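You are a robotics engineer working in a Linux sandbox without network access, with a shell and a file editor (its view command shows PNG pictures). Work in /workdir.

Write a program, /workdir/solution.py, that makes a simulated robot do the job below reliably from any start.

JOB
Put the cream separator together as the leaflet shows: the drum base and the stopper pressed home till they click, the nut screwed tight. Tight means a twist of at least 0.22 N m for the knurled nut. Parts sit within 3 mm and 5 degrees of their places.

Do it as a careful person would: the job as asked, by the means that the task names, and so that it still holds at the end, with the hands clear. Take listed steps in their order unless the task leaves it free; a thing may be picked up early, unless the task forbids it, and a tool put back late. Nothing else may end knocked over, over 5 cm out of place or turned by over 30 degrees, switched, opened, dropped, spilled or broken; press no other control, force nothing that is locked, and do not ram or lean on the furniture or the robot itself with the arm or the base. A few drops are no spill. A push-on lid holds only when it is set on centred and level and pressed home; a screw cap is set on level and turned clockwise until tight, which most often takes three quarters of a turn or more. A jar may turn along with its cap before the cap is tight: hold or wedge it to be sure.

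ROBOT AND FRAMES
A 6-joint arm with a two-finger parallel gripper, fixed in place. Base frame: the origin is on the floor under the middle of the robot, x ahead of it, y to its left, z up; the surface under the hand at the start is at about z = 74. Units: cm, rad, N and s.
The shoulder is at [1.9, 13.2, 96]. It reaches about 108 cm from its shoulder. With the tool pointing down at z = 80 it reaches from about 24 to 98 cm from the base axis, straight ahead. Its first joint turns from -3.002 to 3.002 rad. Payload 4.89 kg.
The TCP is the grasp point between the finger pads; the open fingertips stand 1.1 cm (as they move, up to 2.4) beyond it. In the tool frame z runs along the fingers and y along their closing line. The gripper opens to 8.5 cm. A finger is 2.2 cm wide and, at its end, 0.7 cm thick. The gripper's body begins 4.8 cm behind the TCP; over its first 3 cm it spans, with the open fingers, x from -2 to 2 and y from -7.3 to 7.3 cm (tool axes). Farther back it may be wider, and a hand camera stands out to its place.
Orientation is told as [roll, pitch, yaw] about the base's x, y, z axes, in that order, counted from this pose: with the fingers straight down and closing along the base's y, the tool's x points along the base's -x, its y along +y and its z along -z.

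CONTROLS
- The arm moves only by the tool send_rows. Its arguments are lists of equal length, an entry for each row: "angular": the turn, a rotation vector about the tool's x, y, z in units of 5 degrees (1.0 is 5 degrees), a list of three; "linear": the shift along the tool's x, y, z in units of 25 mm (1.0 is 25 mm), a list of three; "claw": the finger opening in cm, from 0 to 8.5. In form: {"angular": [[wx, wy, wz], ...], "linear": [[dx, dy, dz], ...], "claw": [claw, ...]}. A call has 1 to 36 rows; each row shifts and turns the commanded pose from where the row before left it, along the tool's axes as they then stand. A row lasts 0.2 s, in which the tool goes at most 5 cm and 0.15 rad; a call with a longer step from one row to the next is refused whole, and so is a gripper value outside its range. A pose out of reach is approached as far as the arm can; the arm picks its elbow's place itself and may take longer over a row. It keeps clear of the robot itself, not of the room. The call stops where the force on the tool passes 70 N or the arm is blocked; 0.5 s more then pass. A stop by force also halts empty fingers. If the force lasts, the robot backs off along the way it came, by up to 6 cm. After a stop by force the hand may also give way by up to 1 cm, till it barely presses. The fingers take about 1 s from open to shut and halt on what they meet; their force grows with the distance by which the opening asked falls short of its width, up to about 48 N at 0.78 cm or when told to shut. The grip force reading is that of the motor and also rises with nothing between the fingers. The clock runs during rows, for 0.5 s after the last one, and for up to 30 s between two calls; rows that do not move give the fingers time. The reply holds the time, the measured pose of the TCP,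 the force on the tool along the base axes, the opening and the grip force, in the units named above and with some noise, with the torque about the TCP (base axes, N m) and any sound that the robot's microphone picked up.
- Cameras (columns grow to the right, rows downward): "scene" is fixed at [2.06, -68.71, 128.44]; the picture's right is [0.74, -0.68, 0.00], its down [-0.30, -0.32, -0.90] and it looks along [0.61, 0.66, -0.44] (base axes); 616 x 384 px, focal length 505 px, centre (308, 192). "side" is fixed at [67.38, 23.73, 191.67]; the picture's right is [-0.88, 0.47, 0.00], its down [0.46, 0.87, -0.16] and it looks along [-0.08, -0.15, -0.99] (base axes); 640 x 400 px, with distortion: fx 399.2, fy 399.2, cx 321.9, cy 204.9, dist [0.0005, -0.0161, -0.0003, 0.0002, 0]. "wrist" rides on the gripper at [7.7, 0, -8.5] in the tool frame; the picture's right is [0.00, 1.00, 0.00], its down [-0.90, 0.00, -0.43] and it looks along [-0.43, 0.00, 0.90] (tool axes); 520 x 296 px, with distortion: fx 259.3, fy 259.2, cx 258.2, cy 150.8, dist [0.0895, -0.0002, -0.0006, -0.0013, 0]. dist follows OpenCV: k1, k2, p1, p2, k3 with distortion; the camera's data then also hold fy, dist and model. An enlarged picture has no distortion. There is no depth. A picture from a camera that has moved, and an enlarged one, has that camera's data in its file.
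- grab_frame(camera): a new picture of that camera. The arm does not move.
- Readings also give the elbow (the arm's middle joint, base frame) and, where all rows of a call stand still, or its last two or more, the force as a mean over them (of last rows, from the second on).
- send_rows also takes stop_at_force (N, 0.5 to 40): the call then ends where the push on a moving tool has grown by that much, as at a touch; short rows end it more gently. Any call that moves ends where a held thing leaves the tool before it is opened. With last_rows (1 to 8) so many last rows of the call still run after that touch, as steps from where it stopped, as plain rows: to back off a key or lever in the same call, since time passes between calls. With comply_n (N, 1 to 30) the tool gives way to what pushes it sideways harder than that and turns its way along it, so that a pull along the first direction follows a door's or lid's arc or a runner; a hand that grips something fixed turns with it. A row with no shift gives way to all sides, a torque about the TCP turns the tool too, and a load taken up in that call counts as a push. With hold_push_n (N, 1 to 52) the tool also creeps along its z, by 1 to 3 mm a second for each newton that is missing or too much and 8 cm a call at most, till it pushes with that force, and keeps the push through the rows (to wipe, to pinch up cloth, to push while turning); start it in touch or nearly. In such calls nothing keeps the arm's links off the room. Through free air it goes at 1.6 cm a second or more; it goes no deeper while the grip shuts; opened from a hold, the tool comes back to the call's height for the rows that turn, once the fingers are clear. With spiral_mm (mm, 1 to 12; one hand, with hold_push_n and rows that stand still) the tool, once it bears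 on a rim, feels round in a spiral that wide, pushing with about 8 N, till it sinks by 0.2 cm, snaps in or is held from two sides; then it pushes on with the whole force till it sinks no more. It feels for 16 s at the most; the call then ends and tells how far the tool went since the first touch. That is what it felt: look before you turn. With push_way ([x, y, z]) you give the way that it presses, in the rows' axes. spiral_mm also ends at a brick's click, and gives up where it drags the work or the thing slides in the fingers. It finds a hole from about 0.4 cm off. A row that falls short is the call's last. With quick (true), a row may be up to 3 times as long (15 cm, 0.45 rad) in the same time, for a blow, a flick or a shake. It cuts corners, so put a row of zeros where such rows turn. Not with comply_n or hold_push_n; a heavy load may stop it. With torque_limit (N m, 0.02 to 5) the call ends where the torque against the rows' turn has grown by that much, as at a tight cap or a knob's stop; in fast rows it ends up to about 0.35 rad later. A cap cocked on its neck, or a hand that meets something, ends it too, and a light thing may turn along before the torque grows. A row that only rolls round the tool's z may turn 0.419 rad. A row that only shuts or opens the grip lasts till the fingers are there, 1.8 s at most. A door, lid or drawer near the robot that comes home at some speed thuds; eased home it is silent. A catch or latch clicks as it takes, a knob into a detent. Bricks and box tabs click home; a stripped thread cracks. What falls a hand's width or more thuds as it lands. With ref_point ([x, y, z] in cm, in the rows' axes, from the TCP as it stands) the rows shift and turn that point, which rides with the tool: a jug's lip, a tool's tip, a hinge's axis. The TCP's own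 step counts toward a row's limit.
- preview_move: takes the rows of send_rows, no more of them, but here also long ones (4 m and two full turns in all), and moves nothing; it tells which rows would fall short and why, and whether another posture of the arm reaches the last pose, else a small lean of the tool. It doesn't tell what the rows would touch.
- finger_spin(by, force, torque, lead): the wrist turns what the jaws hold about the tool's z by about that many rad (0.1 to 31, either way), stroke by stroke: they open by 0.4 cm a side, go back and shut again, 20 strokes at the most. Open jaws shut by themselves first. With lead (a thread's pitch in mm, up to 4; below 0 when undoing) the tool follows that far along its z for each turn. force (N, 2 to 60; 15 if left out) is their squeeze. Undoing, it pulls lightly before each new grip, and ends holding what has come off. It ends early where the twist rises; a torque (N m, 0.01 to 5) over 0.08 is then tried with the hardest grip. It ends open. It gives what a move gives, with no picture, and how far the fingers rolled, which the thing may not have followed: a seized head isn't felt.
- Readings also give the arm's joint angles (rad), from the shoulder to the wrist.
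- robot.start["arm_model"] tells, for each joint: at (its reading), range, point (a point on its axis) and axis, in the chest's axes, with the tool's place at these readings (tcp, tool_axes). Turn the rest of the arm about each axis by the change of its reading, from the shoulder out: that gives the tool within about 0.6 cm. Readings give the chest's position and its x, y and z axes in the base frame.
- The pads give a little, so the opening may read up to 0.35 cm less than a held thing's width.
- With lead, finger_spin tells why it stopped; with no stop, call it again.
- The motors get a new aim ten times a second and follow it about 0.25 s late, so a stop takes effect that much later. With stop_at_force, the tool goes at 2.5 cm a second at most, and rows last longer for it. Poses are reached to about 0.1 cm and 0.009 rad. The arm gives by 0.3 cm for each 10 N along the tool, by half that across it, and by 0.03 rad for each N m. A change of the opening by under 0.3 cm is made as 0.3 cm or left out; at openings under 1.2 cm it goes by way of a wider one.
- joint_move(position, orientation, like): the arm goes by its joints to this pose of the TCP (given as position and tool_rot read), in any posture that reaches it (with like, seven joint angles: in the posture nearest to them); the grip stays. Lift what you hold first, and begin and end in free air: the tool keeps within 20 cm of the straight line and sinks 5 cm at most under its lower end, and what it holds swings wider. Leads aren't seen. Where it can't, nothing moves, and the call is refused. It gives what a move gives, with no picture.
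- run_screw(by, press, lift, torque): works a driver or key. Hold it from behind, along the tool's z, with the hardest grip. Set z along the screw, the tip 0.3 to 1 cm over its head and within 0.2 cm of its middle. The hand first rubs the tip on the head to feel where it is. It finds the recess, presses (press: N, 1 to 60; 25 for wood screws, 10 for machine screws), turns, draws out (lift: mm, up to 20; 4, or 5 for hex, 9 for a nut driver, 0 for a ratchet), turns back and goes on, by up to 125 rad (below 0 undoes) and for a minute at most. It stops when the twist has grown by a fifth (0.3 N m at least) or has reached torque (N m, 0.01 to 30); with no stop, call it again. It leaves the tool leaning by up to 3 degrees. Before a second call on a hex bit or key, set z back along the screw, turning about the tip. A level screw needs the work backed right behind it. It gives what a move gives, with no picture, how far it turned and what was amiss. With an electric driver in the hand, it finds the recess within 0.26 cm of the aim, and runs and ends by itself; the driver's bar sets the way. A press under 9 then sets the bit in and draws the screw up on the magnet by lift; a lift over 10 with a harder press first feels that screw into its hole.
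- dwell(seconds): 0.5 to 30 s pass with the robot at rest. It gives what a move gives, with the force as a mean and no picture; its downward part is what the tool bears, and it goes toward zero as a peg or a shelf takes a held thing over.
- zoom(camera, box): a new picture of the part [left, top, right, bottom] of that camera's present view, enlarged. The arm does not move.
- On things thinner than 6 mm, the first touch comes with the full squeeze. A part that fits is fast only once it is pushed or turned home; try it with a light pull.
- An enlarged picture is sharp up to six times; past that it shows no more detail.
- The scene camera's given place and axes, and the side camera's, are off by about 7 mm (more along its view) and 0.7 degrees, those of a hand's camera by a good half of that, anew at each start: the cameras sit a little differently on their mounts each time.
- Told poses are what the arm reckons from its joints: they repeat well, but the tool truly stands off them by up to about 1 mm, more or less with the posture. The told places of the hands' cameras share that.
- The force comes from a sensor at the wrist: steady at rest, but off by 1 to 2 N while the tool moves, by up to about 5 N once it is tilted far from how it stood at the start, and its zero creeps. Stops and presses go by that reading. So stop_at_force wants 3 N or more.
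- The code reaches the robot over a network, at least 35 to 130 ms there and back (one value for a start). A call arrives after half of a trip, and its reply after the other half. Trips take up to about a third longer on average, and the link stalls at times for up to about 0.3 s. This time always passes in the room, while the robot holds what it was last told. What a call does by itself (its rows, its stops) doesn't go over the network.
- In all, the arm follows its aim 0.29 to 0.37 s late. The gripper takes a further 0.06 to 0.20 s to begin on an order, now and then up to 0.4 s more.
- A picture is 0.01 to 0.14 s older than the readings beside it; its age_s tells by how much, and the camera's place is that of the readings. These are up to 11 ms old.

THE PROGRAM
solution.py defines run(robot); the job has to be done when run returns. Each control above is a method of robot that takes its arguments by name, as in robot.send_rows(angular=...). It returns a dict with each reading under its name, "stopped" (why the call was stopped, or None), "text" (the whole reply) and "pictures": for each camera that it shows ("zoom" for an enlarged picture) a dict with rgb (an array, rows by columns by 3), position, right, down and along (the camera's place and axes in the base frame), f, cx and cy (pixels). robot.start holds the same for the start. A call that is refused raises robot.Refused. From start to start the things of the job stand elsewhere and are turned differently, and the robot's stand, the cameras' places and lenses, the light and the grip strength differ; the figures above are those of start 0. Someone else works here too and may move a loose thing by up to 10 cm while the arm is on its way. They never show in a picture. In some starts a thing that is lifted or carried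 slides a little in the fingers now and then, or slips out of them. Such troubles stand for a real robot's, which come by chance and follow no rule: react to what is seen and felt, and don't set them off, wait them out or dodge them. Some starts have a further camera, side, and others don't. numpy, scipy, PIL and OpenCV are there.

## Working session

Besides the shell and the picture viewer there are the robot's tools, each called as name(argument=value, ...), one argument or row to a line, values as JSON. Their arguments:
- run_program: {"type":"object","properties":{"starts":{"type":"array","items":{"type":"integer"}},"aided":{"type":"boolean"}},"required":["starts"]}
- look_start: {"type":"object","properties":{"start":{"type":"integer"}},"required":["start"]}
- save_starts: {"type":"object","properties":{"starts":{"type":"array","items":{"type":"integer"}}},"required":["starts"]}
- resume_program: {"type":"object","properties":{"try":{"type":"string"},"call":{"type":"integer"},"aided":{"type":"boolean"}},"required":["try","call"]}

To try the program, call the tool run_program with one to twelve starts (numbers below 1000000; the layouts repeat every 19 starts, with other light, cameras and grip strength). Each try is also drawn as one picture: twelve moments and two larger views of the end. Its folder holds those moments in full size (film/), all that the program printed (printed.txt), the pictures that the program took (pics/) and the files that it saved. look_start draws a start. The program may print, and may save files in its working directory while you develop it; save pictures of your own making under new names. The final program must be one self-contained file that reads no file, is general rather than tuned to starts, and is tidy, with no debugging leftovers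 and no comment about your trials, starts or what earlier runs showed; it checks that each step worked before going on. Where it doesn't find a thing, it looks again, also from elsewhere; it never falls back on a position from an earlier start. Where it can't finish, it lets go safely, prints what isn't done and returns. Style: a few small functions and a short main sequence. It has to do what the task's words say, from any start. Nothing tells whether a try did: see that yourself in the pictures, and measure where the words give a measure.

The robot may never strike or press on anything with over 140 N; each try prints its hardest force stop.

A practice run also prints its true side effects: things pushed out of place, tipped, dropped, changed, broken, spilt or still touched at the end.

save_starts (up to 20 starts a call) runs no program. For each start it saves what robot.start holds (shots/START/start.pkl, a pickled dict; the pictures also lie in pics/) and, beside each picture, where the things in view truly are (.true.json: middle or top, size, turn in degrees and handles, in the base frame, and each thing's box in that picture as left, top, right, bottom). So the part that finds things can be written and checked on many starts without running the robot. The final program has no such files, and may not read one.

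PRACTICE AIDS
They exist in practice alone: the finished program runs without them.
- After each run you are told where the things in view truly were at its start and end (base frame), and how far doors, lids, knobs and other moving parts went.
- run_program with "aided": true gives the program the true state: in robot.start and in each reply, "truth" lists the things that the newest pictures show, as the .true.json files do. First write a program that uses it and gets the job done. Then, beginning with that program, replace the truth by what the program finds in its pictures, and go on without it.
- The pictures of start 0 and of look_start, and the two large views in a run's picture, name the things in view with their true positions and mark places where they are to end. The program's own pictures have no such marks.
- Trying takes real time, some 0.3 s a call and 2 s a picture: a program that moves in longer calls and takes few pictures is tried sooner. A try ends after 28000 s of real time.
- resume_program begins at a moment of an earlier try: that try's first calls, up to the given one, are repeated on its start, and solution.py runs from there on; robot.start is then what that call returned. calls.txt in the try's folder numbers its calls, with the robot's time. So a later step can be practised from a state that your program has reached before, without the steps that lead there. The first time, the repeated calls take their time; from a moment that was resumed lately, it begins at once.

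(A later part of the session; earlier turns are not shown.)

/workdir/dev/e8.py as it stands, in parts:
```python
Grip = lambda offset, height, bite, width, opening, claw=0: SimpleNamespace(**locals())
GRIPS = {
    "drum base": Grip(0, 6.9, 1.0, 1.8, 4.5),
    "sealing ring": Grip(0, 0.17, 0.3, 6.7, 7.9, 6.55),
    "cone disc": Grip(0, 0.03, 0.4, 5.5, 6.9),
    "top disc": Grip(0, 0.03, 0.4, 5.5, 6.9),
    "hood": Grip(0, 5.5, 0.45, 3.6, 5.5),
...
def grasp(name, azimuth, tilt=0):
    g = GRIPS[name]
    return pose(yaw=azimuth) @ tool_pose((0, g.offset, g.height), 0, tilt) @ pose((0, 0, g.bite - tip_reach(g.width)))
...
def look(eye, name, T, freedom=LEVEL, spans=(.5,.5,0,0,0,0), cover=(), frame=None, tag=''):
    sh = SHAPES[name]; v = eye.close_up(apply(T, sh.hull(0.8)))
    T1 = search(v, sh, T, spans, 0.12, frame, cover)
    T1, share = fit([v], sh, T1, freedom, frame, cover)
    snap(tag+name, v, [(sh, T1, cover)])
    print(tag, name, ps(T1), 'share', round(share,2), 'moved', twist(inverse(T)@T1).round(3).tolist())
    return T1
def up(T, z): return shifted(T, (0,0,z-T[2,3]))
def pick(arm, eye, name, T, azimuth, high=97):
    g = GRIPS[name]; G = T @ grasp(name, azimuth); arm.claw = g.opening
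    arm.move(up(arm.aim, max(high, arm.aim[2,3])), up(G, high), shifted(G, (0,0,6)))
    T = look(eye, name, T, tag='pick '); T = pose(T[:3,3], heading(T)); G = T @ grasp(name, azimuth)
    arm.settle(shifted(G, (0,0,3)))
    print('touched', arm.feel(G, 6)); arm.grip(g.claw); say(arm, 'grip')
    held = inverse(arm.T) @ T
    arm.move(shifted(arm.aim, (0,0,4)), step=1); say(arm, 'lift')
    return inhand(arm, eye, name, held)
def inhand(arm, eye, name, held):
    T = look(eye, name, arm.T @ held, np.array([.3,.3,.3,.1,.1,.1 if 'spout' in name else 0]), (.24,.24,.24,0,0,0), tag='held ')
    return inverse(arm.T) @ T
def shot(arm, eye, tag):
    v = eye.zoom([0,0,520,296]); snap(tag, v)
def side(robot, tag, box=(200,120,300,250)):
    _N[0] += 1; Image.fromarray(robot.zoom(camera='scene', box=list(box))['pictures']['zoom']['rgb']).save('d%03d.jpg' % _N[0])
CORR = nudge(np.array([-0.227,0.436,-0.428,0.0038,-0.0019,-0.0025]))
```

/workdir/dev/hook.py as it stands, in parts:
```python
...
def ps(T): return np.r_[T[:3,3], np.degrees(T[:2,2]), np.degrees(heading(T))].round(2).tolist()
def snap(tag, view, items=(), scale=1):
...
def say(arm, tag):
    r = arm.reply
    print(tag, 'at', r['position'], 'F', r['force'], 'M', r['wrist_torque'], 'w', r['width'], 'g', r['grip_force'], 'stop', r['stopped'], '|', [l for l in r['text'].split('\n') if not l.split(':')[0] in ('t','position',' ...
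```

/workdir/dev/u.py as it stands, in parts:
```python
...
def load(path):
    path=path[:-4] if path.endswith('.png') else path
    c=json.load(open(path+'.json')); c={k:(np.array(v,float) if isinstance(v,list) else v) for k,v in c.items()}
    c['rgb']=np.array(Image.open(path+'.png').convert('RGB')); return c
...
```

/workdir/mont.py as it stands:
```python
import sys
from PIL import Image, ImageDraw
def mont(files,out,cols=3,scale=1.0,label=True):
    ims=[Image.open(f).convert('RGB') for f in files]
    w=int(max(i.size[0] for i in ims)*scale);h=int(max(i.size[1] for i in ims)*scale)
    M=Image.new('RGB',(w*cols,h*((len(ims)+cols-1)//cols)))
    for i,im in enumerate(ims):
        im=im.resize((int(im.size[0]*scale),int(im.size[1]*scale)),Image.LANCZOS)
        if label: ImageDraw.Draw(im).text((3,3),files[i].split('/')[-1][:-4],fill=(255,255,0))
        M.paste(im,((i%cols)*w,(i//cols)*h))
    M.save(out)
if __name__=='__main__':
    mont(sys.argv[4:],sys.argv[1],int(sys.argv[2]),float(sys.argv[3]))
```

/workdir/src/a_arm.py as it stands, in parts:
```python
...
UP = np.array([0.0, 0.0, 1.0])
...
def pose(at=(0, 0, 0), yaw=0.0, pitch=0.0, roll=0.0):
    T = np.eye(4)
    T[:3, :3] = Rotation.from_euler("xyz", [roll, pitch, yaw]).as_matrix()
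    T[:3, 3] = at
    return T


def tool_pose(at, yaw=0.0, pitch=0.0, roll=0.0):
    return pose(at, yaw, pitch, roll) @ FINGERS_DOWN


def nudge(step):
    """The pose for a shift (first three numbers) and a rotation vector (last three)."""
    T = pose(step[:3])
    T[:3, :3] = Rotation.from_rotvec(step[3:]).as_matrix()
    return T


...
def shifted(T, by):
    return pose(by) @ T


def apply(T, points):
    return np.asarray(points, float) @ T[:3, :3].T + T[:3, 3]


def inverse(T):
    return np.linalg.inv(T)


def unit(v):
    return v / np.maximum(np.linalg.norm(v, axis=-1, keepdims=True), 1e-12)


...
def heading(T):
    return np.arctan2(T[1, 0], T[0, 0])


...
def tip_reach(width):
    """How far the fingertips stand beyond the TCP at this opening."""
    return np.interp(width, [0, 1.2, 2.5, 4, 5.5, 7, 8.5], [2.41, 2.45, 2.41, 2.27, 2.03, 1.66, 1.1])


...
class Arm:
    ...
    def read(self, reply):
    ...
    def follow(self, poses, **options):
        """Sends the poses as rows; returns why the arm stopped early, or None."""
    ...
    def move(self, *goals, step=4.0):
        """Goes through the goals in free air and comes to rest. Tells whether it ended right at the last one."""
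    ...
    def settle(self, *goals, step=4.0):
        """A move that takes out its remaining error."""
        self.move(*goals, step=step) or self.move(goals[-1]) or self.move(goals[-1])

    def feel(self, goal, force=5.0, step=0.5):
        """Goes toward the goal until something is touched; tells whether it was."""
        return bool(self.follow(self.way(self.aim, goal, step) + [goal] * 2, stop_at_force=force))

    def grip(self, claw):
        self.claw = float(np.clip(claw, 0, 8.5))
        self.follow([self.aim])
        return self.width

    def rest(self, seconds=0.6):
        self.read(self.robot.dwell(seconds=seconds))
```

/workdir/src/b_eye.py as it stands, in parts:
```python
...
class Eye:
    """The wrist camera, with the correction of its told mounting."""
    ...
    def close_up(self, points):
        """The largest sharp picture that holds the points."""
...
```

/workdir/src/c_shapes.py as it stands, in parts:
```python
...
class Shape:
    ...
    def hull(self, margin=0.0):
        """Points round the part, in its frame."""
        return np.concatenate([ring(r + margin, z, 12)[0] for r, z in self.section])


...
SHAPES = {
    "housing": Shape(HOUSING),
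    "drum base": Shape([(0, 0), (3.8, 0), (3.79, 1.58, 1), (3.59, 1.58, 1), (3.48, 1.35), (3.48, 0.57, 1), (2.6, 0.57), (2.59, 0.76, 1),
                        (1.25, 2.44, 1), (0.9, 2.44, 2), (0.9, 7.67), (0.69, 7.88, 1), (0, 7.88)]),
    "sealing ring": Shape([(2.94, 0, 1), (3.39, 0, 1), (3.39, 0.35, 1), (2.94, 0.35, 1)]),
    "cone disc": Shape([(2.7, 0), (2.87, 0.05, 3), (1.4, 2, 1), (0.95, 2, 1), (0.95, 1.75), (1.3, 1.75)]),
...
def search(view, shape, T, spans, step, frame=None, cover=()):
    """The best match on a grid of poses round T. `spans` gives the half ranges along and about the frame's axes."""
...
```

run_program(
  starts=[0],
)

```text
start 0: the program ran to its end; ended at 62 s after 43 calls; force stops 0; side effects: none; picture: runs/011_start0/film.png
truly, at the start (base frame, cm): sealing ring middle [59.7, 40.6, 75.9], turned -94.0 degrees; cone disc middle [40.4, 47.1, 77.1], turned -91.0 degrees; cone disc middle [40.2, 38.6, 77.1], turned -91.0 degrees; cone disc middle [40.0, 30.1, 77.1], turned -91.0 degrees; cone disc middle [39.9, 21.6, 77.1], turned -91.0 degrees; cone disc middle [48.9, 46.9, 77.1], turned -91.0 degrees; cone disc middle [48.7, 38.4, 77.1], turned -91.0 degrees; cone disc middle [48.5, 29.9, 77.1], turned -91.0 degrees; top disc middle [48.4, 21.4, 77.5], turned -91.0 degrees; drum hood middle [69.4, 23.4, 77.0], turned -169.0 degrees; skim milk spout middle [43.9, -10.1, 76.9], turned 91.0 degrees; cream spout middle [49.0, -28.0, 76.1], turned 180.0 degrees; float chamber middle [68.1, -1.3, 75.9], turned -83.0 degrees; yellow float middle [67.5, 15.0, 74.8], turned 91.0 degrees; milk bowl middle [76.3, -30.3, 77.5], turned -106.0 degrees; drum base middle [58.7, 15.6, 77.9], turned 100.0 degrees
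truly, at the end (base frame, cm): sealing ring middle [59.7, 40.6, 75.9], turned -94.0 degrees; cone disc middle [40.4, 47.1, 77.1], turned -91.0 degrees; cone disc middle [40.2, 38.6, 77.1], turned -91.0 degrees; cone disc middle [40.0, 30.1, 77.1], turned -91.0 degrees; cone disc middle [39.9, 21.6, 77.1], turned -91.0 degrees; cone disc middle [48.9, 46.9, 77.1], turned -91.0 degrees; cone disc middle [48.7, 38.4, 77.1], turned -91.0 degrees; cone disc middle [48.5, 29.9, 77.1], turned -91.0 degrees; top disc middle [48.4, 21.4, 77.5], turned -91.0 degrees; drum hood middle [69.4, 23.4, 77.0], turned -169.0 degrees; skim milk spout middle [43.9, -10.1, 76.9], turned 91.0 degrees; cream spout middle [49.0, -28.0, 76.1], turned 180.0 degrees; float chamber middle [68.1, -1.3, 75.9], turned -83.0 degrees; yellow float middle [67.5, 15.0, 74.8], turned 91.0 degrees; milk bowl middle [76.3, -30.3, 77.5], turned -106.0 degrees; drum base middle [54.0, 5.0, 86.3], turned 101.0 degrees
oved [-0.001, -0.024, 0.019, -0.0, 0.001, 0.0]
True 8.414357723605562
feel at [54.06, 5.03, 90.87] F [0.3, -0.1, 0.9] M [0.01, -0.06, 0.02] w 1.76 g 48.0 stop stopped in row 7: the force on the tool changed by as much as was asked; the commanded pose now lies on the row's line, as far along as the tool got | ["joints allow a turn about the tool's z of: [3.142, -2.793]", "stopped in row 7: the force on the tool changed by as much as was asked; the commanded pose now lies on the row's line, as far along as the tool got"]
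8.38460217439085
push at [54.16, 5.01, 90.84] F [-2.3, -0.3, 13.3] M [0.13, 0.06, 0.02] w 1.76 g 48.1 stop None | ["joints allow a turn about the tool's z of: [3.142, -2.793]"]
8.0746149501187
push at [54.14, 5.0, 90.53] F [-3.9, -0.9, 28.0] M [0.14, 0.16, -0.1] w 1.76 g 47.6 stop None | ["joints allow a turn about the tool's z of: [3.142, -2.793]", 'heard: snap']
5.87461605184032
push at [54.26, 4.97, 88.33] F [-1.1, 0.1, 30.1] M [0.11, 0.06, -0.12] w 1.76 g 47.4 stop None | ["joints allow a turn about the tool's z of: [3.142, -2.793]"]
open at [54.26, 4.97, 88.33] F [-0.1, 0.1, 0.6] M [0.0, -0.01, 0.01] w 4.56 g 0.1 stop None | ["joints allow a turn about the tool's z of: [3.142, -2.793]"]
up at [54.09, 5.01, 94.04] F [0.0, 0.1, -0.2] M [0.0, -0.01, 0.0] w 4.56 g 0.0 stop None | ["joints allow a turn about the tool's z of: [3.142, -2.793]"]
seat  drum base [54.05, 4.97, 82.37, 0.06, -0.14, 0.0] share 0.86 moved [-0.01, -0.031, 0.019, 0.002, 0.001, -0.0]
pick  sealing ring [59.74, 40.55, 75.73, 0.07, -0.09, 0.0] share 0.93 moved [0.077, -0.067, 0.015, 0.001, 0.001, -0.0]
touched False
grip at [59.72, 40.59, 77.33] F [0.0, -0.4, 0.5] M [0.05, 0.0, 0.02] w 6.55 g 0.2 stop None | ["joints allow a turn about the tool's z of: [2.443, -3.491]"]
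lift at [59.73, 40.58, 81.4] F [-0.1, -0.4, -0.5] M [0.05, -0.01, 0.0] w 6.55 g 0.1 stop None | ["joints allow a turn about the tool's z of: [2.443, -3.491]"]
held  sealing ring [59.53, 40.79, 79.7, 0.14, 0.4, 0.0] share 0.12 moved [-0.217, 0.244, -0.106, -0.007, 0.002, 0.0]
held  sealing ring [54.3, 4.96, 91.48, -1.25, -1.13, 0.1] share 0.11 moved [0.215, 0.074, 0.263, 0.015, -0.016, -0.0]
False
feel at [54.05, 4.69, 85.72] F [0.0, -0.1, 1.8] M [0.02, 0.0, 0.03] w 6.55 g 0.3 stop None | ["joints allow a turn about the tool's z of: [3.142, -2.793]"]
seat  sealing ring [53.95, 4.98, 83.11, 2.06, -0.17, -0.01] share 0.36 moved [-0.107, 0.017, 0.163, 0.001, 0.035, -0.0]
[54.05, 4.97, 82.37, 0.06, -0.14, 0.0]
```

```bash
cd /workdir && head -8 runs/011_start0/printed.txt; ls runs/011_start0; python3 mont.py pics/a.png 3 1 runs/011_start0/d*.jpg
```

```text
 housing [54.06, 5.0, 74.1, -0.02, -0.11, -0.0] share 0.82 moved [0.065, -0.024, 0.053, 0.002, -0.0, -0.0]
pick  drum base [58.79, 15.59, 74.09, 0.01, -0.15, 0.0] share 0.89 moved [0.041, -0.004, 0.035, 0.003, 0.0, 0.0]
touched False
grip at [58.81, 15.59, 82.47] F [-0.2, -0.3, 1.0] M [0.05, -0.05, 0.01] w 1.76 g 47.9 stop None | ["joints allow a turn about the tool's z of: [2.967, -2.967]"]
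lift at [58.78, 15.57, 86.46] F [-0.2, -0.4, -1.4] M [0.04, -0.03, -0.01] w 1.76 g 47.8 stop None | ["joints allow a turn about the tool's z of: [2.967, -2.967]"]
held  drum base [58.78, 15.55, 78.09, -0.07, -0.07, 0.0] share 0.86 moved [0.023, -0.012, 0.013, 0.002, -0.001, -0.0]
held  drum base [54.14, 5.0, 84.84, -0.04, -0.06, 0.0] share 0.84 moved [-0.001, -0.024, 0.019, -0.0, 0.001, 0.0]
True 8.414357723605562
calls.txt
d001.jpg
d002.jpg
d003.jpg
d004.jpg
d005.jpg
d006.jpg
d007.jpg
d008.jpg
d009.jpg
d010.jpg
d011.jpg
d012.jpg
d013.jpg
film
film.png
pics
printed.txt
solution.py
```

View /workdir/pics/a.png

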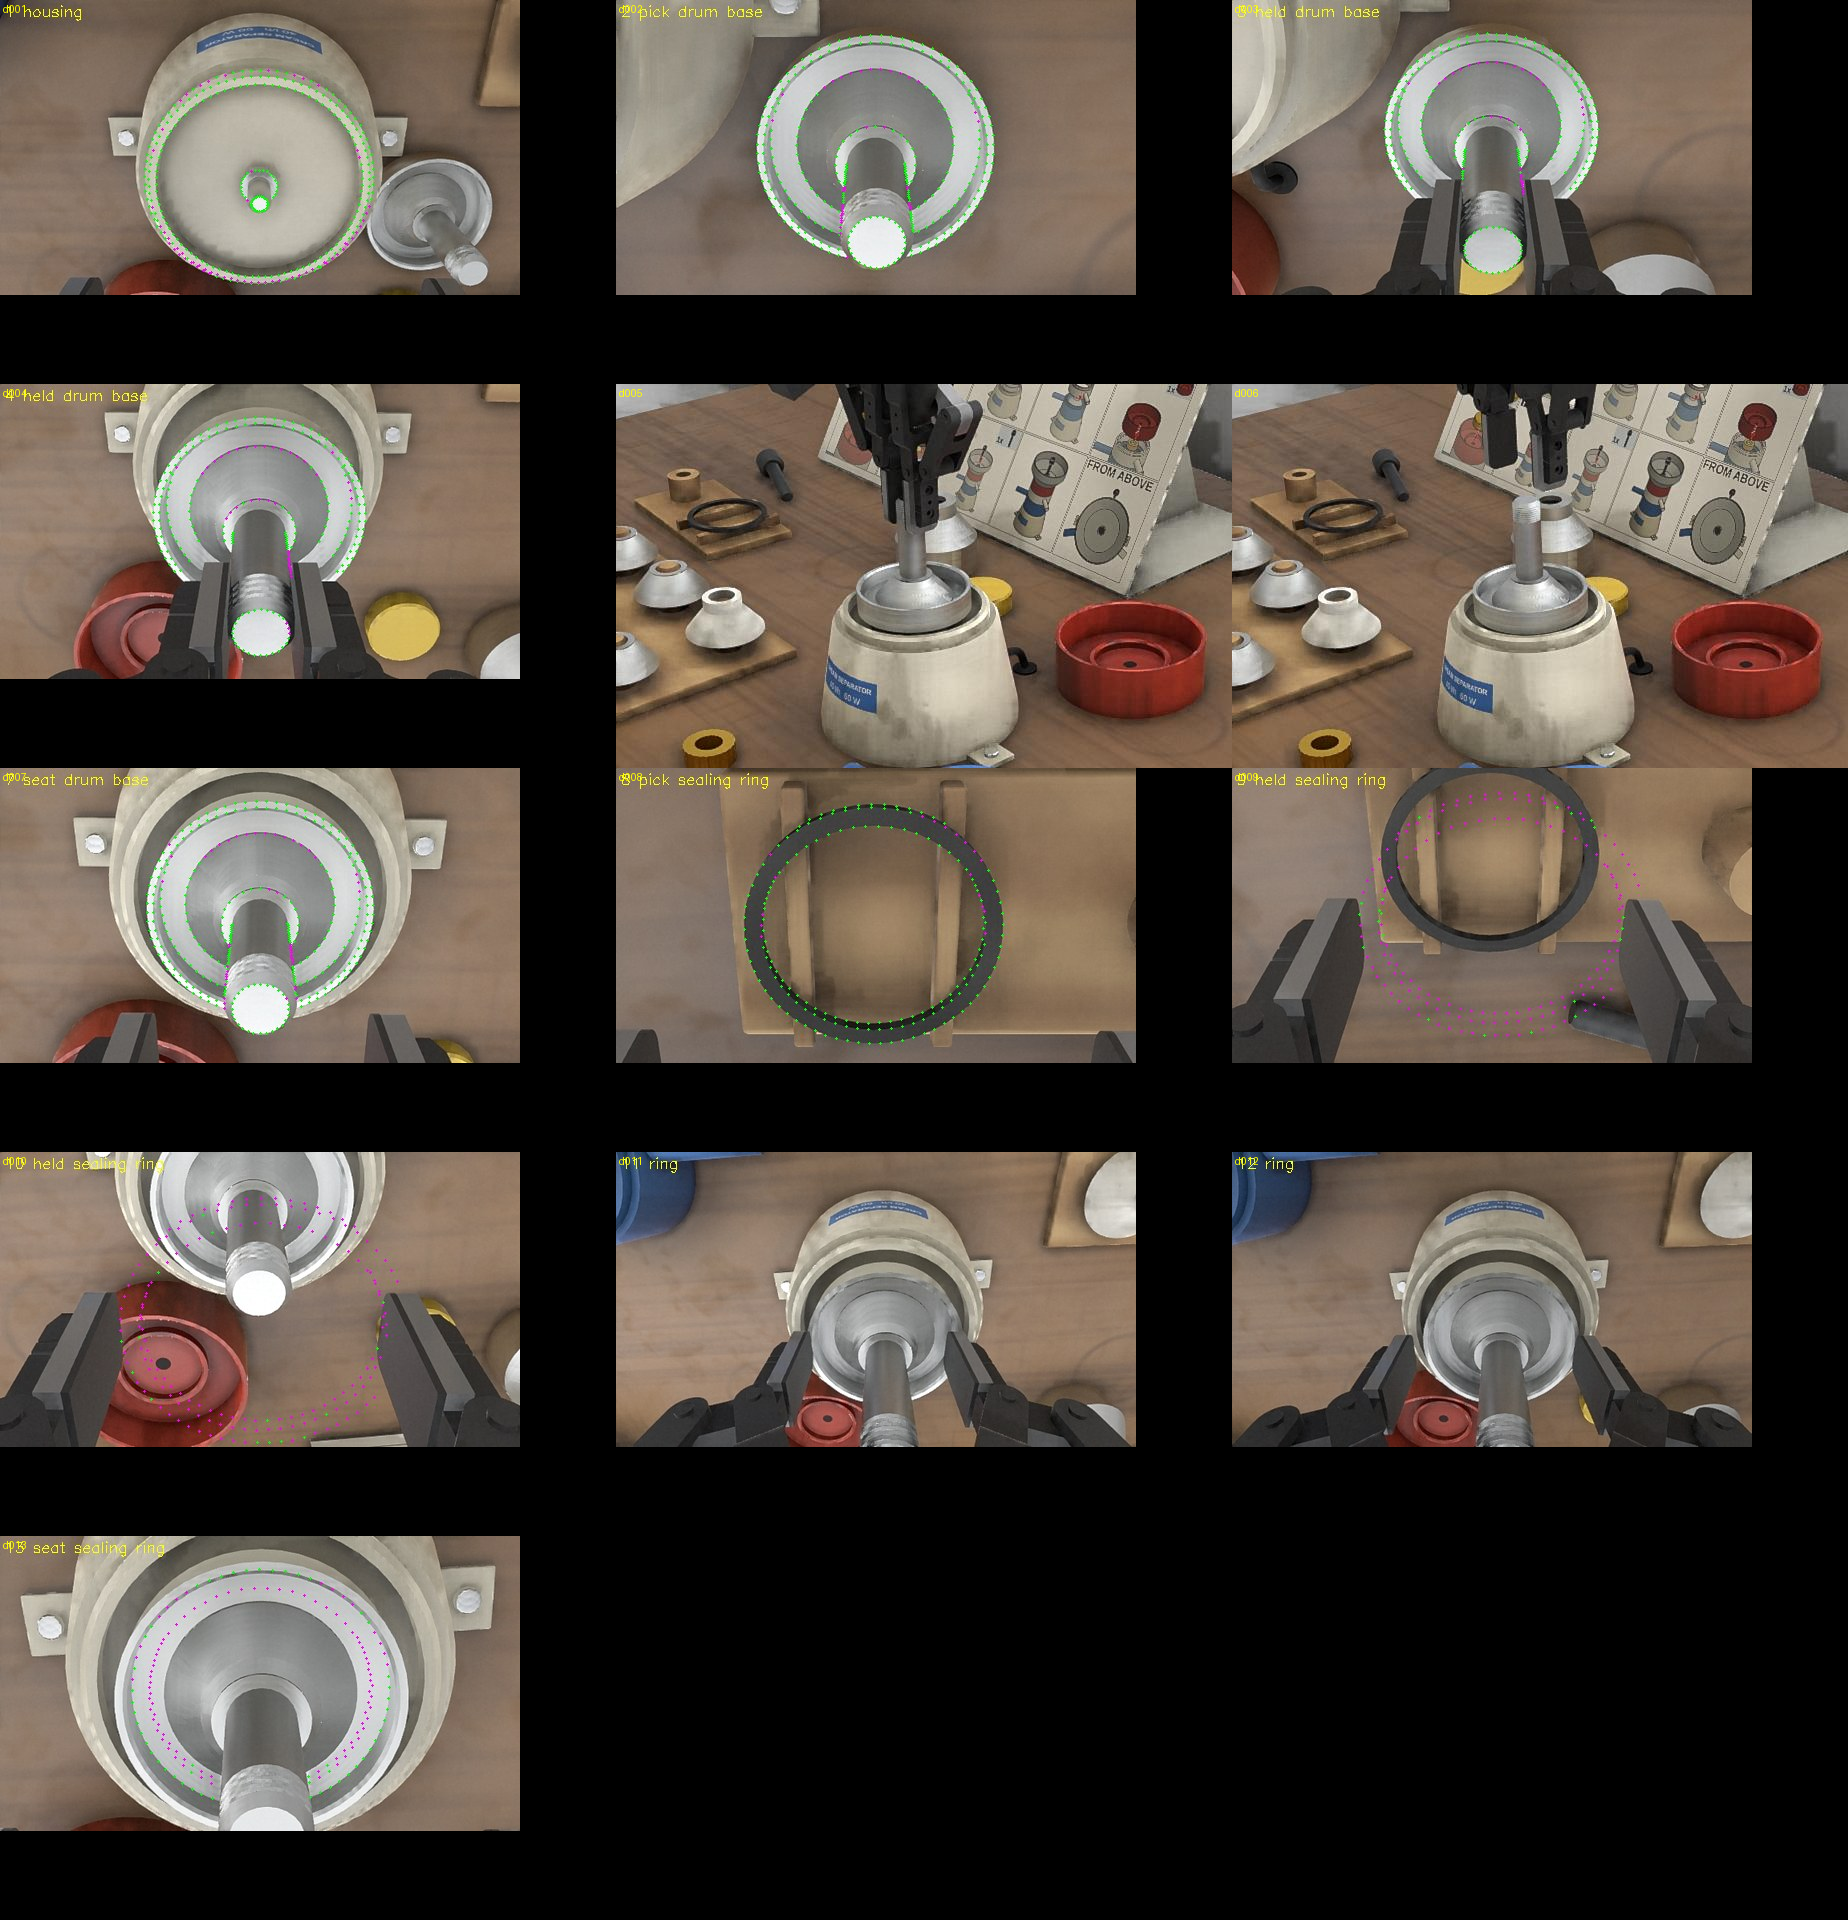

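```bash
cd /workdir && cat > dev/e8b.py <<'E'

def run(robot):
    arm = Arm(robot); eye = Eye(arm); eye.correction = CORR
    T = pose((59.72,40.58,75.72)); GRIPS['sealing ring'].bite = 0.7
    G = T @ grasp('sealing ring', np.radians(-4)); arm.claw = 7.9
    arm.move(up(G, 97), shifted(G, (0,0,3))); print(arm.feel(G, 5))
    for c in (6.9, 6.55, 6.2, 5.85, 5.5):
        arm.grip(c); arm.rest(); say(arm, 'c %.2f' % c)
        v = eye.close_up(apply(T, SHAPES['sealing ring'].hull(1.2))); snap('c %.2f' % c, v, [(SHAPES['sealing ring'], T)])
    arm.move(shifted(arm.aim, (0,0,3)), step=1); say(arm, 'lift')
    v = eye.close_up(apply(shifted(T,(0,0,3)), SHAPES['sealing ring'].hull(1.2))); snap('lift', v)
E
cat src/a_arm.py src/b_eye.py src/c_shapes.py dev/hook.py dev/e8.py dev/e8b.py > solution.py
cat > dev/last.sh <<'E'
#!/bin/bash
# montage of last run's debug pictures: last.sh cols scale [first last]
d=$(ls -d /workdir/runs/*/ | tail -1); f=$(ls $d/d*.jpg | sed -n "${3:-1},${4:-99}p"); python3 /workdir/mont.py /workdir/pics/a.png ${1:-3} ${2:-1} $f; echo $d
E
chmod +x dev/last.sh
python3 - <<'E'
s=open('/workdir/dev/hook.py').read()
s=s.replace("""'chest axes','mean force')])""","""'chest axes','mean force') and not l.startswith('joints allow') and not l.startswith('stopped in')])""").replace("'stop', r['stopped']","'stop', (r['stopped'] or '')[:60]")
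open('/workdir/dev/hook.py','w').write(s)
E
cat src/a_arm.py src/b_eye.py src/c_shapes.py dev/hook.py dev/e8.py dev/e8b.py > solution.py
```

```text
(no output)
```

run_program(
  starts=[0],
)

```text
start 0: the program ran to its end; ended at 21 s after 19 calls; force stops 0; side effects: none; picture: runs/012_start0/film.png
truly, at the start (base frame, cm): sealing ring middle [59.7, 40.6, 75.9], turned -94.0 degrees; cone disc middle [40.4, 47.1, 77.1], turned -91.0 degrees; cone disc middle [40.2, 38.6, 77.1], turned -91.0 degrees; cone disc middle [40.0, 30.1, 77.1], turned -91.0 degrees; cone disc middle [39.9, 21.6, 77.1], turned -91.0 degrees; cone disc middle [48.9, 46.9, 77.1], turned -91.0 degrees; cone disc middle [48.7, 38.4, 77.1], turned -91.0 degrees; cone disc middle [48.5, 29.9, 77.1], turned -91.0 degrees; top disc middle [48.4, 21.4, 77.5], turned -91.0 degrees; drum hood middle [69.4, 23.4, 77.0], turned -169.0 degrees; skim milk spout middle [43.9, -10.1, 76.9], turned 91.0 degrees; cream spout middle [49.0, -28.0, 76.1], turned 180.0 degrees; float chamber middle [68.1, -1.3, 75.9], turned -83.0 degrees; yellow float middle [67.5, 15.0, 74.8], turned 91.0 degrees; milk bowl middle [76.3, -30.3, 77.5], turned -106.0 degrees; drum base middle [58.7, 15.6, 77.9], turned 100.0 degrees
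truly, at the end (base frame, cm): sealing ring middle [59.6, 40.7, 75.9], turned -94.0 degrees; cone disc middle [40.4, 47.1, 77.1], turned -91.0 degrees; cone disc middle [40.2, 38.6, 77.1], turned -91.0 degrees; cone disc middle [40.0, 30.1, 77.1], turned -91.0 degrees; cone disc middle [39.9, 21.6, 77.1], turned -91.0 degrees; cone disc middle [48.9, 46.9, 77.1], turned -91.0 degrees; cone disc middle [48.7, 38.4, 77.1], turned -91.0 degrees; cone disc middle [48.5, 29.9, 77.1], turned -91.0 degrees; top disc middle [48.4, 21.4, 77.5], turned -91.0 degrees; drum hood middle [69.4, 23.4, 77.0], turned -169.0 degrees; skim milk spout middle [43.9, -10.1, 76.9], turned 91.0 degrees; cream spout middle [49.0, -28.0, 76.1], turned 180.0 degrees; float chamber middle [68.1, -1.3, 75.9], turned -83.0 degrees; yellow float middle [67.5, 15.0, 74.8], turned 91.0 degrees; milk bowl middle [76.3, -30.3, 77.5], turned -106.0 degrees; drum base middle [58.7, 15.6, 77.9], turned 100.0 degrees
False
c 6.90 at [59.71, 40.61, 76.91] F [-0.3, -0.1, 0.4] M [0.02, -0.07, 0.03] w 6.91 g 0.1 stop  | []
c 6.55 at [59.71, 40.61, 76.91] F [-0.1, -0.1, 0.5] M [0.01, -0.03, 0.02] w 6.55 g 0.4 stop  | []
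c 6.20 at [59.71, 40.61, 76.91] F [-0.2, 0.2, 0.3] M [-0.02, -0.04, 0.02] w 6.17 g 0.7 stop  | []
c 5.85 at [59.71, 40.61, 76.91] F [-0.2, -0.1, 0.7] M [0.03, -0.04, 0.03] w 5.88 g 1.3 stop  | []
c 5.50 at [59.71, 40.61, 76.91] F [0.1, -0.2, 0.5] M [0.02, 0.0, 0.03] w 5.47 g 0.6 stop  | []
lift at [59.67, 40.61, 79.89] F [-0.1, -0.3, -0.4] M [0.04, -0.03, 0.0] w 5.47 g 0.1 stop  | []
```

```bash
cd /workdir && dev/last.sh 3 1
```

```text
/workdir/runs/012_start0/
```

View /workdir/pics/a.png

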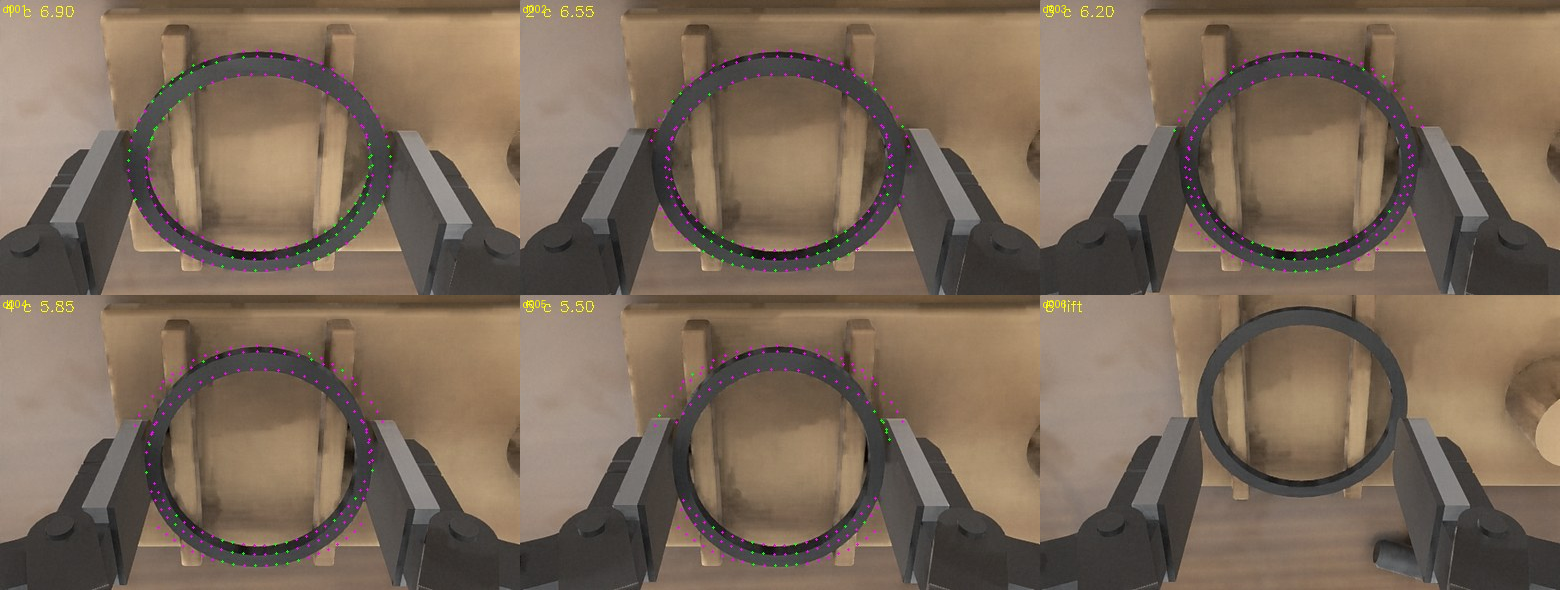

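```bash
cd /workdir && cat > dev/e8c.py <<'E'

def base_on(arm, eye, robot):
    H = pose((54.0,5.02,74.05))
    arm.move(tool_pose((54,5,92), 0)); H = look(eye, 'housing', H); H = pose(H[:3,3])
    held = pick(arm, eye, 'drum base', pose((58.75,15.59,74.05)), 0.0)
    arm.move(up(arm.aim, 97))
    goal = H @ pose((0,0,8.25)) @ inverse(held)
    arm.settle(up(goal, 97), shifted(goal, (0,0,2.2)))
    print(arm.feel(shifted(goal, (0,0,-1)), 6), (arm.T@held)[2,3]-H[2,3])
    arm.grip(4.5); arm.move(shifted(arm.aim, (0,0,4))); arm.grip(0)
    top = tool_pose(H[:3,3] + (0,0,8.4+7.88+2.41))
    arm.settle(shifted(top, (0,0,1))); print(arm.feel(shifted(top,(0,0,-1)), 5)); say(arm, 'top')
    for f in (15, 25, 35, 50):
        arm.follow([arm.aim]*8, hold_push_n=f); say(arm, 'push')
        if 'snap' in arm.reply['text']: break
    arm.move(shifted(arm.aim, (0,0,4))); arm.grip(4.5)
    return look(eye, 'drum base', H @ pose((0,0,8.25)), np.array([.3,.3,.5,.05,.05,0]), (0,0,.6,0,0,0), tag='seat ')
def run(robot):
    arm = Arm(robot); eye = Eye(arm); eye.correction = CORR
    B = base_on(arm, eye, robot); B = pose(B[:3,3])
    GRIPS['sealing ring'] = Grip(3.08, 0.17, 0.2, 0.6, 1.9)
    held = pick(arm, eye, 'sealing ring', pose((59.66,40.62,75.72)), np.radians(86))
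    goal = B @ pose((0,0,1.7), 0) @ inverse(held)
    arm.move(up(arm.aim, 97)); arm.settle(up(goal, 97), shifted(goal, (0,0,7)))
    held = inhand(arm, eye, 'sealing ring', held); goal = B @ pose((0,0,1.7), heading(arm.T@held)) @ inverse(held)
    arm.settle(shifted(goal, (0,0,3.5)), step=1.5)
    print(arm.feel(goal, 3, 0.25), ps(inverse(B)@arm.T@held)); say(arm, 'feel'); side(robot, '')
    arm.settle(up(goal, arm.T[2,3]+0.7)); shot(arm, eye, 'ring'); arm.grip(1.3); shot(arm, eye, 'ring');  side(robot, '')
    arm.move(shifted(arm.aim, (0,0,7)))
    look(eye, 'sealing ring', B @ pose((0,0,.57)), np.array([.3,.3,.5,.1,.1,0]), (0,0,.6,0,0,0), cover=[(SHAPES['drum base'], B)], tag='seat ')
    print(ps(B))
E
cat src/a_arm.py src/b_eye.py src/c_shapes.py dev/hook.py dev/e8.py dev/e8c.py > solution.py
```

```text
(no output)
```

run_program(
  starts=[0],
)

```text
start 0: the program ran to its end; ended at 63 s after 43 calls; force stops 0; side effects: none; picture: runs/013_start0/film.png
truly, at the start (base frame, cm): sealing ring middle [59.7, 40.6, 75.9], turned -94.0 degrees; cone disc middle [40.4, 47.1, 77.1], turned -91.0 degrees; cone disc middle [40.2, 38.6, 77.1], turned -91.0 degrees; cone disc middle [40.0, 30.1, 77.1], turned -91.0 degrees; cone disc middle [39.9, 21.6, 77.1], turned -91.0 degrees; cone disc middle [48.9, 46.9, 77.1], turned -91.0 degrees; cone disc middle [48.7, 38.4, 77.1], turned -91.0 degrees; cone disc middle [48.5, 29.9, 77.1], turned -91.0 degrees; top disc middle [48.4, 21.4, 77.5], turned -91.0 degrees; drum hood middle [69.4, 23.4, 77.0], turned -169.0 degrees; skim milk spout middle [43.9, -10.1, 76.9], turned 91.0 degrees; cream spout middle [49.0, -28.0, 76.1], turned 180.0 degrees; float chamber middle [68.1,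 -1.3, 75.9], turned -83.0 degrees; yellow float middle [67.5, 15.0, 74.8], turned 91.0 degrees; milk bowl middle [76.3, -30.3, 77.5], turned -106.0 degrees; drum base middle [58.7, 15.6, 77.9], turned 100.0 degrees
truly, at the end (base frame, cm): sealing ring middle [53.8, 5.0, 83.6], turned -95.0 degrees; cone disc middle [40.4, 47.1, 77.1], turned -91.0 degrees; cone disc middle [40.2, 38.6, 77.1], turned -91.0 degrees; cone disc middle [40.0, 30.1, 77.1], turned -91.0 degrees; cone disc middle [39.9, 21.6, 77.1], turned -91.0 degrees; cone disc middle [48.9, 46.9, 77.1], turned -91.0 degrees; cone disc middle [48.7, 38.4, 77.1], turned -91.0 degrees; cone disc middle [48.5, 29.9, 77.1], turned -91.0 degrees; top disc middle [48.4, 21.4, 77.5], turned -91.0 degrees; drum hood middle [69.4, 23.4, 77.0], turned -169.0 degrees; skim milk spout middle [43.9, -10.1, 76.9], turned 91.0 degrees; cream spout middle [49.0, -28.0, 76.1], turned 180.0 degrees; float chamber middle [68.1, -1.3, 75.9], turned -83.0 degrees; yellow float middle [67.5, 15.0, 74.8], turned 91.0 degrees; milk bowl middle [76.3, -30.3, 77.5], turned -106.0 degrees; drum base middle [54.0, 5.0, 86.3], turned 100.0 degrees
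 housing [54.06, 4.99, 74.11, -0.03, -0.09, -0.0] share 0.8 moved [0.059, -0.026, 0.059, 0.002, -0.0, 0.0]
pick  drum base [58.8, 15.59, 74.08, 0.01, -0.16, 0.0] share 0.86 moved [0.046, -0.001, 0.033, 0.003, 0.0, 0.0]
touched False
grip at [58.82, 15.6, 82.42] F [0.3, -0.7, 0.6] M [0.03, 0.01, 0.02] w 1.76 g 48.1 stop  | []
lift at [58.8, 15.6, 86.41] F [-0.1, 0.1, -1.5] M [-0.02, -0.04, -0.01] w 1.76 g 47.6 stop  | []
held  drum base [58.79, 15.6, 78.1, -0.09, -0.14, -0.0] share 0.86 moved [0.012, 0.013, 0.028, 0.002, -0.002, -0.0]
True 8.391633033566293
True
top at [54.02, 4.98, 92.78] F [-0.7, 0.1, 1.6] M [0.0, 0.04, 0.02] w 0.0 g 38.2 stop stopped in row 4: the force on the tool changed by as much a | []
push at [54.07, 4.98, 92.76] F [-2.2, 0.4, 15.0] M [0.03, 0.14, 0.01] w 0.0 g 38.0 stop  | []
push at [54.11, 4.93, 92.71] F [-2.3, 1.2, 24.5] M [-0.05, 0.17, 0.01] w 0.0 g 37.4 stop  | []
push at [54.04, 4.98, 92.64] F [-7.3, 1.5, 35.0] M [0.03, 0.28, 0.0] w 0.0 g 38.0 stop  | ['heard: snap']
seat  drum base [54.03, 4.99, 82.39, 0.1, -0.14, 0.0] share 0.88 moved [-0.031, -0.004, 0.029, 0.002, 0.002, -0.0]
pick  sealing ring [59.68, 40.64, 75.74, -0.0, 0.06, -0.0] share 0.88 moved [0.018, 0.021, 0.022, -0.001, -0.0, -0.0]
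touched False
grip at [56.56, 40.85, 78.16] F [0.1, 0.0, 0.5] M [0.0, 0.01, 0.01] w 0.6 g 46.3 stop  | []
lift at [56.55, 40.89, 82.16] F [0.1, 0.2, -0.1] M [-0.03, 0.0, 0.0] w 0.6 g 46.3 stop  | []
held  sealing ring [59.65, 40.69, 79.8, -1.27, 0.19, 0.0] share 0.9 moved [-0.02, 0.013, 0.063, -0.003, -0.022, 0.0]
held  sealing ring [53.99, 5.01, 91.0, -0.14, -0.19, 0.11] share 0.9 moved [-0.022, 0.003, -0.038, 0.001, 0.0, 0.0]
True [0.05, -0.07, 3.77, 0.17, 0.13, 0.11]
feel at [51.06, 5.11, 88.63] F [-0.9, 0.7, 1.1] M [-0.11, -0.05, 0.02] w 0.6 g 46.3 stop stopped in row 8: the force on the tool changed by as much a | []
seat  sealing ring [54.03, 4.99, 82.36, 0.0, 0.0, 0.0] share 0.0 moved [0.0, 0.0, -0.6, 0.0, 0.0, 0.0]
[54.03, 4.99, 82.39, 0.0, 0.0, 0.0]
```

```bash
cd /workdir && dev/last.sh 3 0.8 5; cat $(ls -d runs/*/ | tail -1)printed.txt | cut -c1-200
```

```text
/workdir/runs/013_start0/
 housing [54.06, 4.99, 74.11, -0.03, -0.09, -0.0] share 0.8 moved [0.059, -0.026, 0.059, 0.002, -0.0, 0.0]
pick  drum base [58.8, 15.59, 74.08, 0.01, -0.16, 0.0] share 0.86 moved [0.046, -0.001, 0.033, 0.003, 0.0, 0.0]
touched False
grip at [58.82, 15.6, 82.42] F [0.3, -0.7, 0.6] M [0.03, 0.01, 0.02] w 1.76 g 48.1 stop  | []
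lift at [58.8, 15.6, 86.41] F [-0.1, 0.1, -1.5] M [-0.02, -0.04, -0.01] w 1.76 g 47.6 stop  | []
held  drum base [58.79, 15.6, 78.1, -0.09, -0.14, -0.0] share 0.86 moved [0.012, 0.013, 0.028, 0.002, -0.002, -0.0]
True 8.391633033566293
True
top at [54.02, 4.98, 92.78] F [-0.7, 0.1, 1.6] M [0.0, 0.04, 0.02] w 0.0 g 38.2 stop stopped in row 4: the force on the tool changed by as much a | []
push at [54.07, 4.98, 92.76] F [-2.2, 0.4, 15.0] M [0.03, 0.14, 0.01] w 0.0 g 38.0 stop  | []
push at [54.11, 4.93, 92.71] F [-2.3, 1.2, 24.5] M [-0.05, 0.17, 0.01] w 0.0 g 37.4 stop  | []
push at [54.04, 4.98, 92.64] F [-7.3, 1.5, 35.0] M [0.03, 0.28, 0.0] w 0.0 g 38.0 stop  | ['heard: snap']
seat  drum base [54.03, 4.99, 82.39, 0.1, -0.14, 0.0] share 0.88 moved [-0.031, -0.004, 0.029, 0.002, 0.002, -0.0]
pick  sealing ring [59.68, 40.64, 75.74, -0.0, 0.06, -0.0] share 0.88 moved [0.018, 0.021, 0.022, -0.001, -0.0, -0.0]
touched False
grip at [56.56, 40.85, 78.16] F [0.1, 0.0, 0.5] M [0.0, 0.01, 0.01] w 0.6 g 46.3 stop  | []
lift at [56.55, 40.89, 82.16] F [0.1, 0.2, -0.1] M [-0.03, 0.0, 0.0] w 0.6 g 46.3 stop  | []
held  sealing ring [59.65, 40.69, 79.8, -1.27, 0.19, 0.0] share 0.9 moved [-0.02, 0.013, 0.063, -0.003, -0.022, 0.0]
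held  sealing ring [53.99, 5.01, 91.0, -0.14, -0.19, 0.11] share 0.9 moved [-0.022, 0.003, -0.038, 0.001, 0.0, 0.0]
True [0.05, -0.07, 3.77, 0.17, 0.13, 0.11]
feel at [51.06, 5.11, 88.63] F [-0.9, 0.7, 1.1] M [-0.11, -0.05, 0.02] w 0.6 g 46.3 stop stopped in row 8: the force on the tool changed by as much a | []
seat  sealing ring [54.03, 4.99, 82.36, 0.0, 0.0, 0.0] share 0.0 moved [0.0, 0.0, -0.6, 0.0, 0.0, 0.0]
[54.03, 4.99, 82.39, 0.0, 0.0, 0.0]
```

View /workdir/pics/a.png

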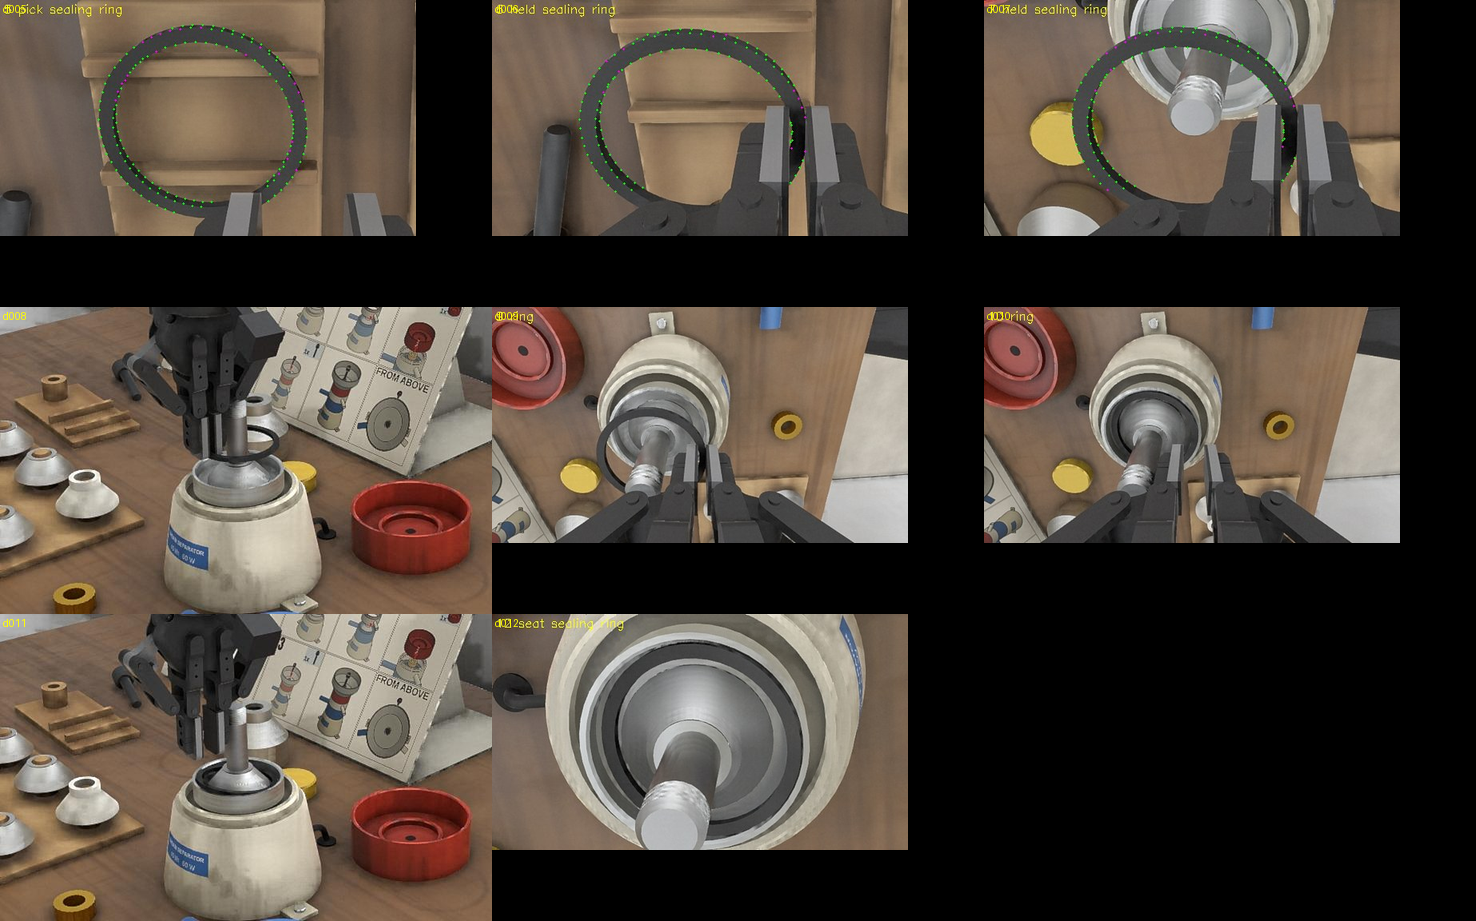

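```bash
cd /workdir && python3 - <<'E'
s=open('dev/e8.py').read()
a=s.index('Grip = '); b=s.index('LEVEL =')
s=s[:a]+'''Grip = lambda offset, height, low, width, opening, claw=0, tilt=0: SimpleNamespace(**locals())
GRIPS = {
    "drum base": Grip(0, 6.9, 5.9, 1.8, 4.5),
    "sealing ring": Grip(3.14, 0.17, -0.15, 0.45, 1.7, tilt=np.radians(42)),
    "cone disc": Grip(0, 0.03, -0.4, 5.5, 6.9),
    "top disc": Grip(0, 0.03, -0.4, 5.5, 6.9),
    "hood": Grip(0, 5.5, 5.05, 3.6, 5.5),
    "nut": Grip(0, 0.7, 0.25, 3.36, 5.3),
    "skim milk spout": Grip(4.67, 5.4, 5.1, 0.6, 1.8),
    "cream spout": Grip(4.67, 3.82, 3.52, 0.6, 1.8),
    "float chamber": Grip(5.16, 3.1, 2.3, 0.45, 1.8),
    "float": Grip(0, 1.1, 0.75, 4.8, 6.5),
    "milk bowl": Grip(7.75, 6, 5, 0.44, 2),
}
def grasp(name, azimuth, tilt=None):
    g = GRIPS[name]; tilt = g.tilt if tilt is None else tilt
    rise, t = g.height - g.low, max(abs(tilt), 1e-6); sign = 1 if tilt >= 0 else -1
    middle = min(rise / np.sin(t), 2.2) / np.cos(t) / 2 - rise * np.tan(t)
    return pose(yaw=azimuth) @ tool_pose((sign * middle, g.offset, g.low), 0, tilt) @ pose((sign * 1.1, 0, -tip_reach(g.width)))
'''+s[b:]
s=s.replace("shifted(G, (0,0,6)))","shifted(G, (0,0,6)) if not g.tilt else G @ pose((0,0,-6)))")
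s=s.replace("""    T1 = search(v, sh, T, spans, 0.12, frame, cover)""","""    T1 = search(v, sh, T, spans, 0.12, frame, cover)""")
open('dev/e8.py','w').write(s)
E
cat > dev/e8d.py <<'E'

def resumed(robot):
    st = pickle.load(open('/workdir/shots/0/start.pkl','rb')); now = robot.start
    robot.start = st; arm = Arm(robot); eye = Eye(arm); eye.correction = CORR
    arm.read(robot.dwell(seconds=0.5)); arm.aim = arm.T; arm.claw = min(arm.width, 8.5)
    return arm, eye
def run(robot):
    arm, eye = resumed(robot)
    B = pose((54.03,4.99,82.39))
    held = pick(arm, eye, 'sealing ring', pose((59.66,40.62,75.72)), np.radians(86))
    goal = B @ pose((0,0,1.9), 0) @ inverse(held)
    arm.move(up(arm.aim, 97)); arm.settle(up(goal, 97), shifted(goal, (0,0,7)))
    held = inhand(arm, eye, 'sealing ring', held); R = B @ pose((0,0,1.9), heading(arm.T@held))
    y = unit((R @ inverse(held))[:3,1]*[1,1,0]); P = R[:3,3] + 3.39*y
    R = pose(P) @ nudge(np.r_[0,0,0, np.cross(y, UP)*np.radians(7)]) @ pose(-P) @ R; print(ps(inverse(B)@R))
    goal = R @ inverse(held)
    arm.settle(shifted(goal, (0,0,2)), step=1.5)
    print(arm.feel(shifted(goal,(0,0,-.5)), 3, 0.25), ps(inverse(B)@arm.T@held)); say(arm, 'feel'); side(robot, '')
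    arm.settle(up(goal, arm.T[2,3]+0.15)); shot(arm, eye, 'ring'); arm.grip(1.2); shot(arm, eye, 'ring');  side(robot, '')
    arm.move(shifted(arm.aim, (0,0,7)))
    look(eye, 'sealing ring', B @ pose((0,0,.57)), np.array([.3,.3,.5,.1,.1,0]), (0,0,0,0,0,0), cover=[(SHAPES['drum base'], B)], tag='seat ')
E
cat src/a_arm.py src/b_eye.py src/c_shapes.py dev/hook.py dev/e8.py dev/e8d.py > solution.py; cat runs/013_start0/calls.txt | cut -c1-110 | sed -n 18,30p
```

```text
18 29.0 s send_rows
19 31.4 s send_rows
20 33.7 s send_rows
21 35.0 s send_rows
22 36.8 s send_rows
23 36.9 s zoom
24 41.5 s send_rows
25 41.5 s zoom
26 42.9 s send_rows
27 45.5 s send_rows
28 47.0 s send_rows
29 48.9 s send_rows
30 49.0 s zoom
```

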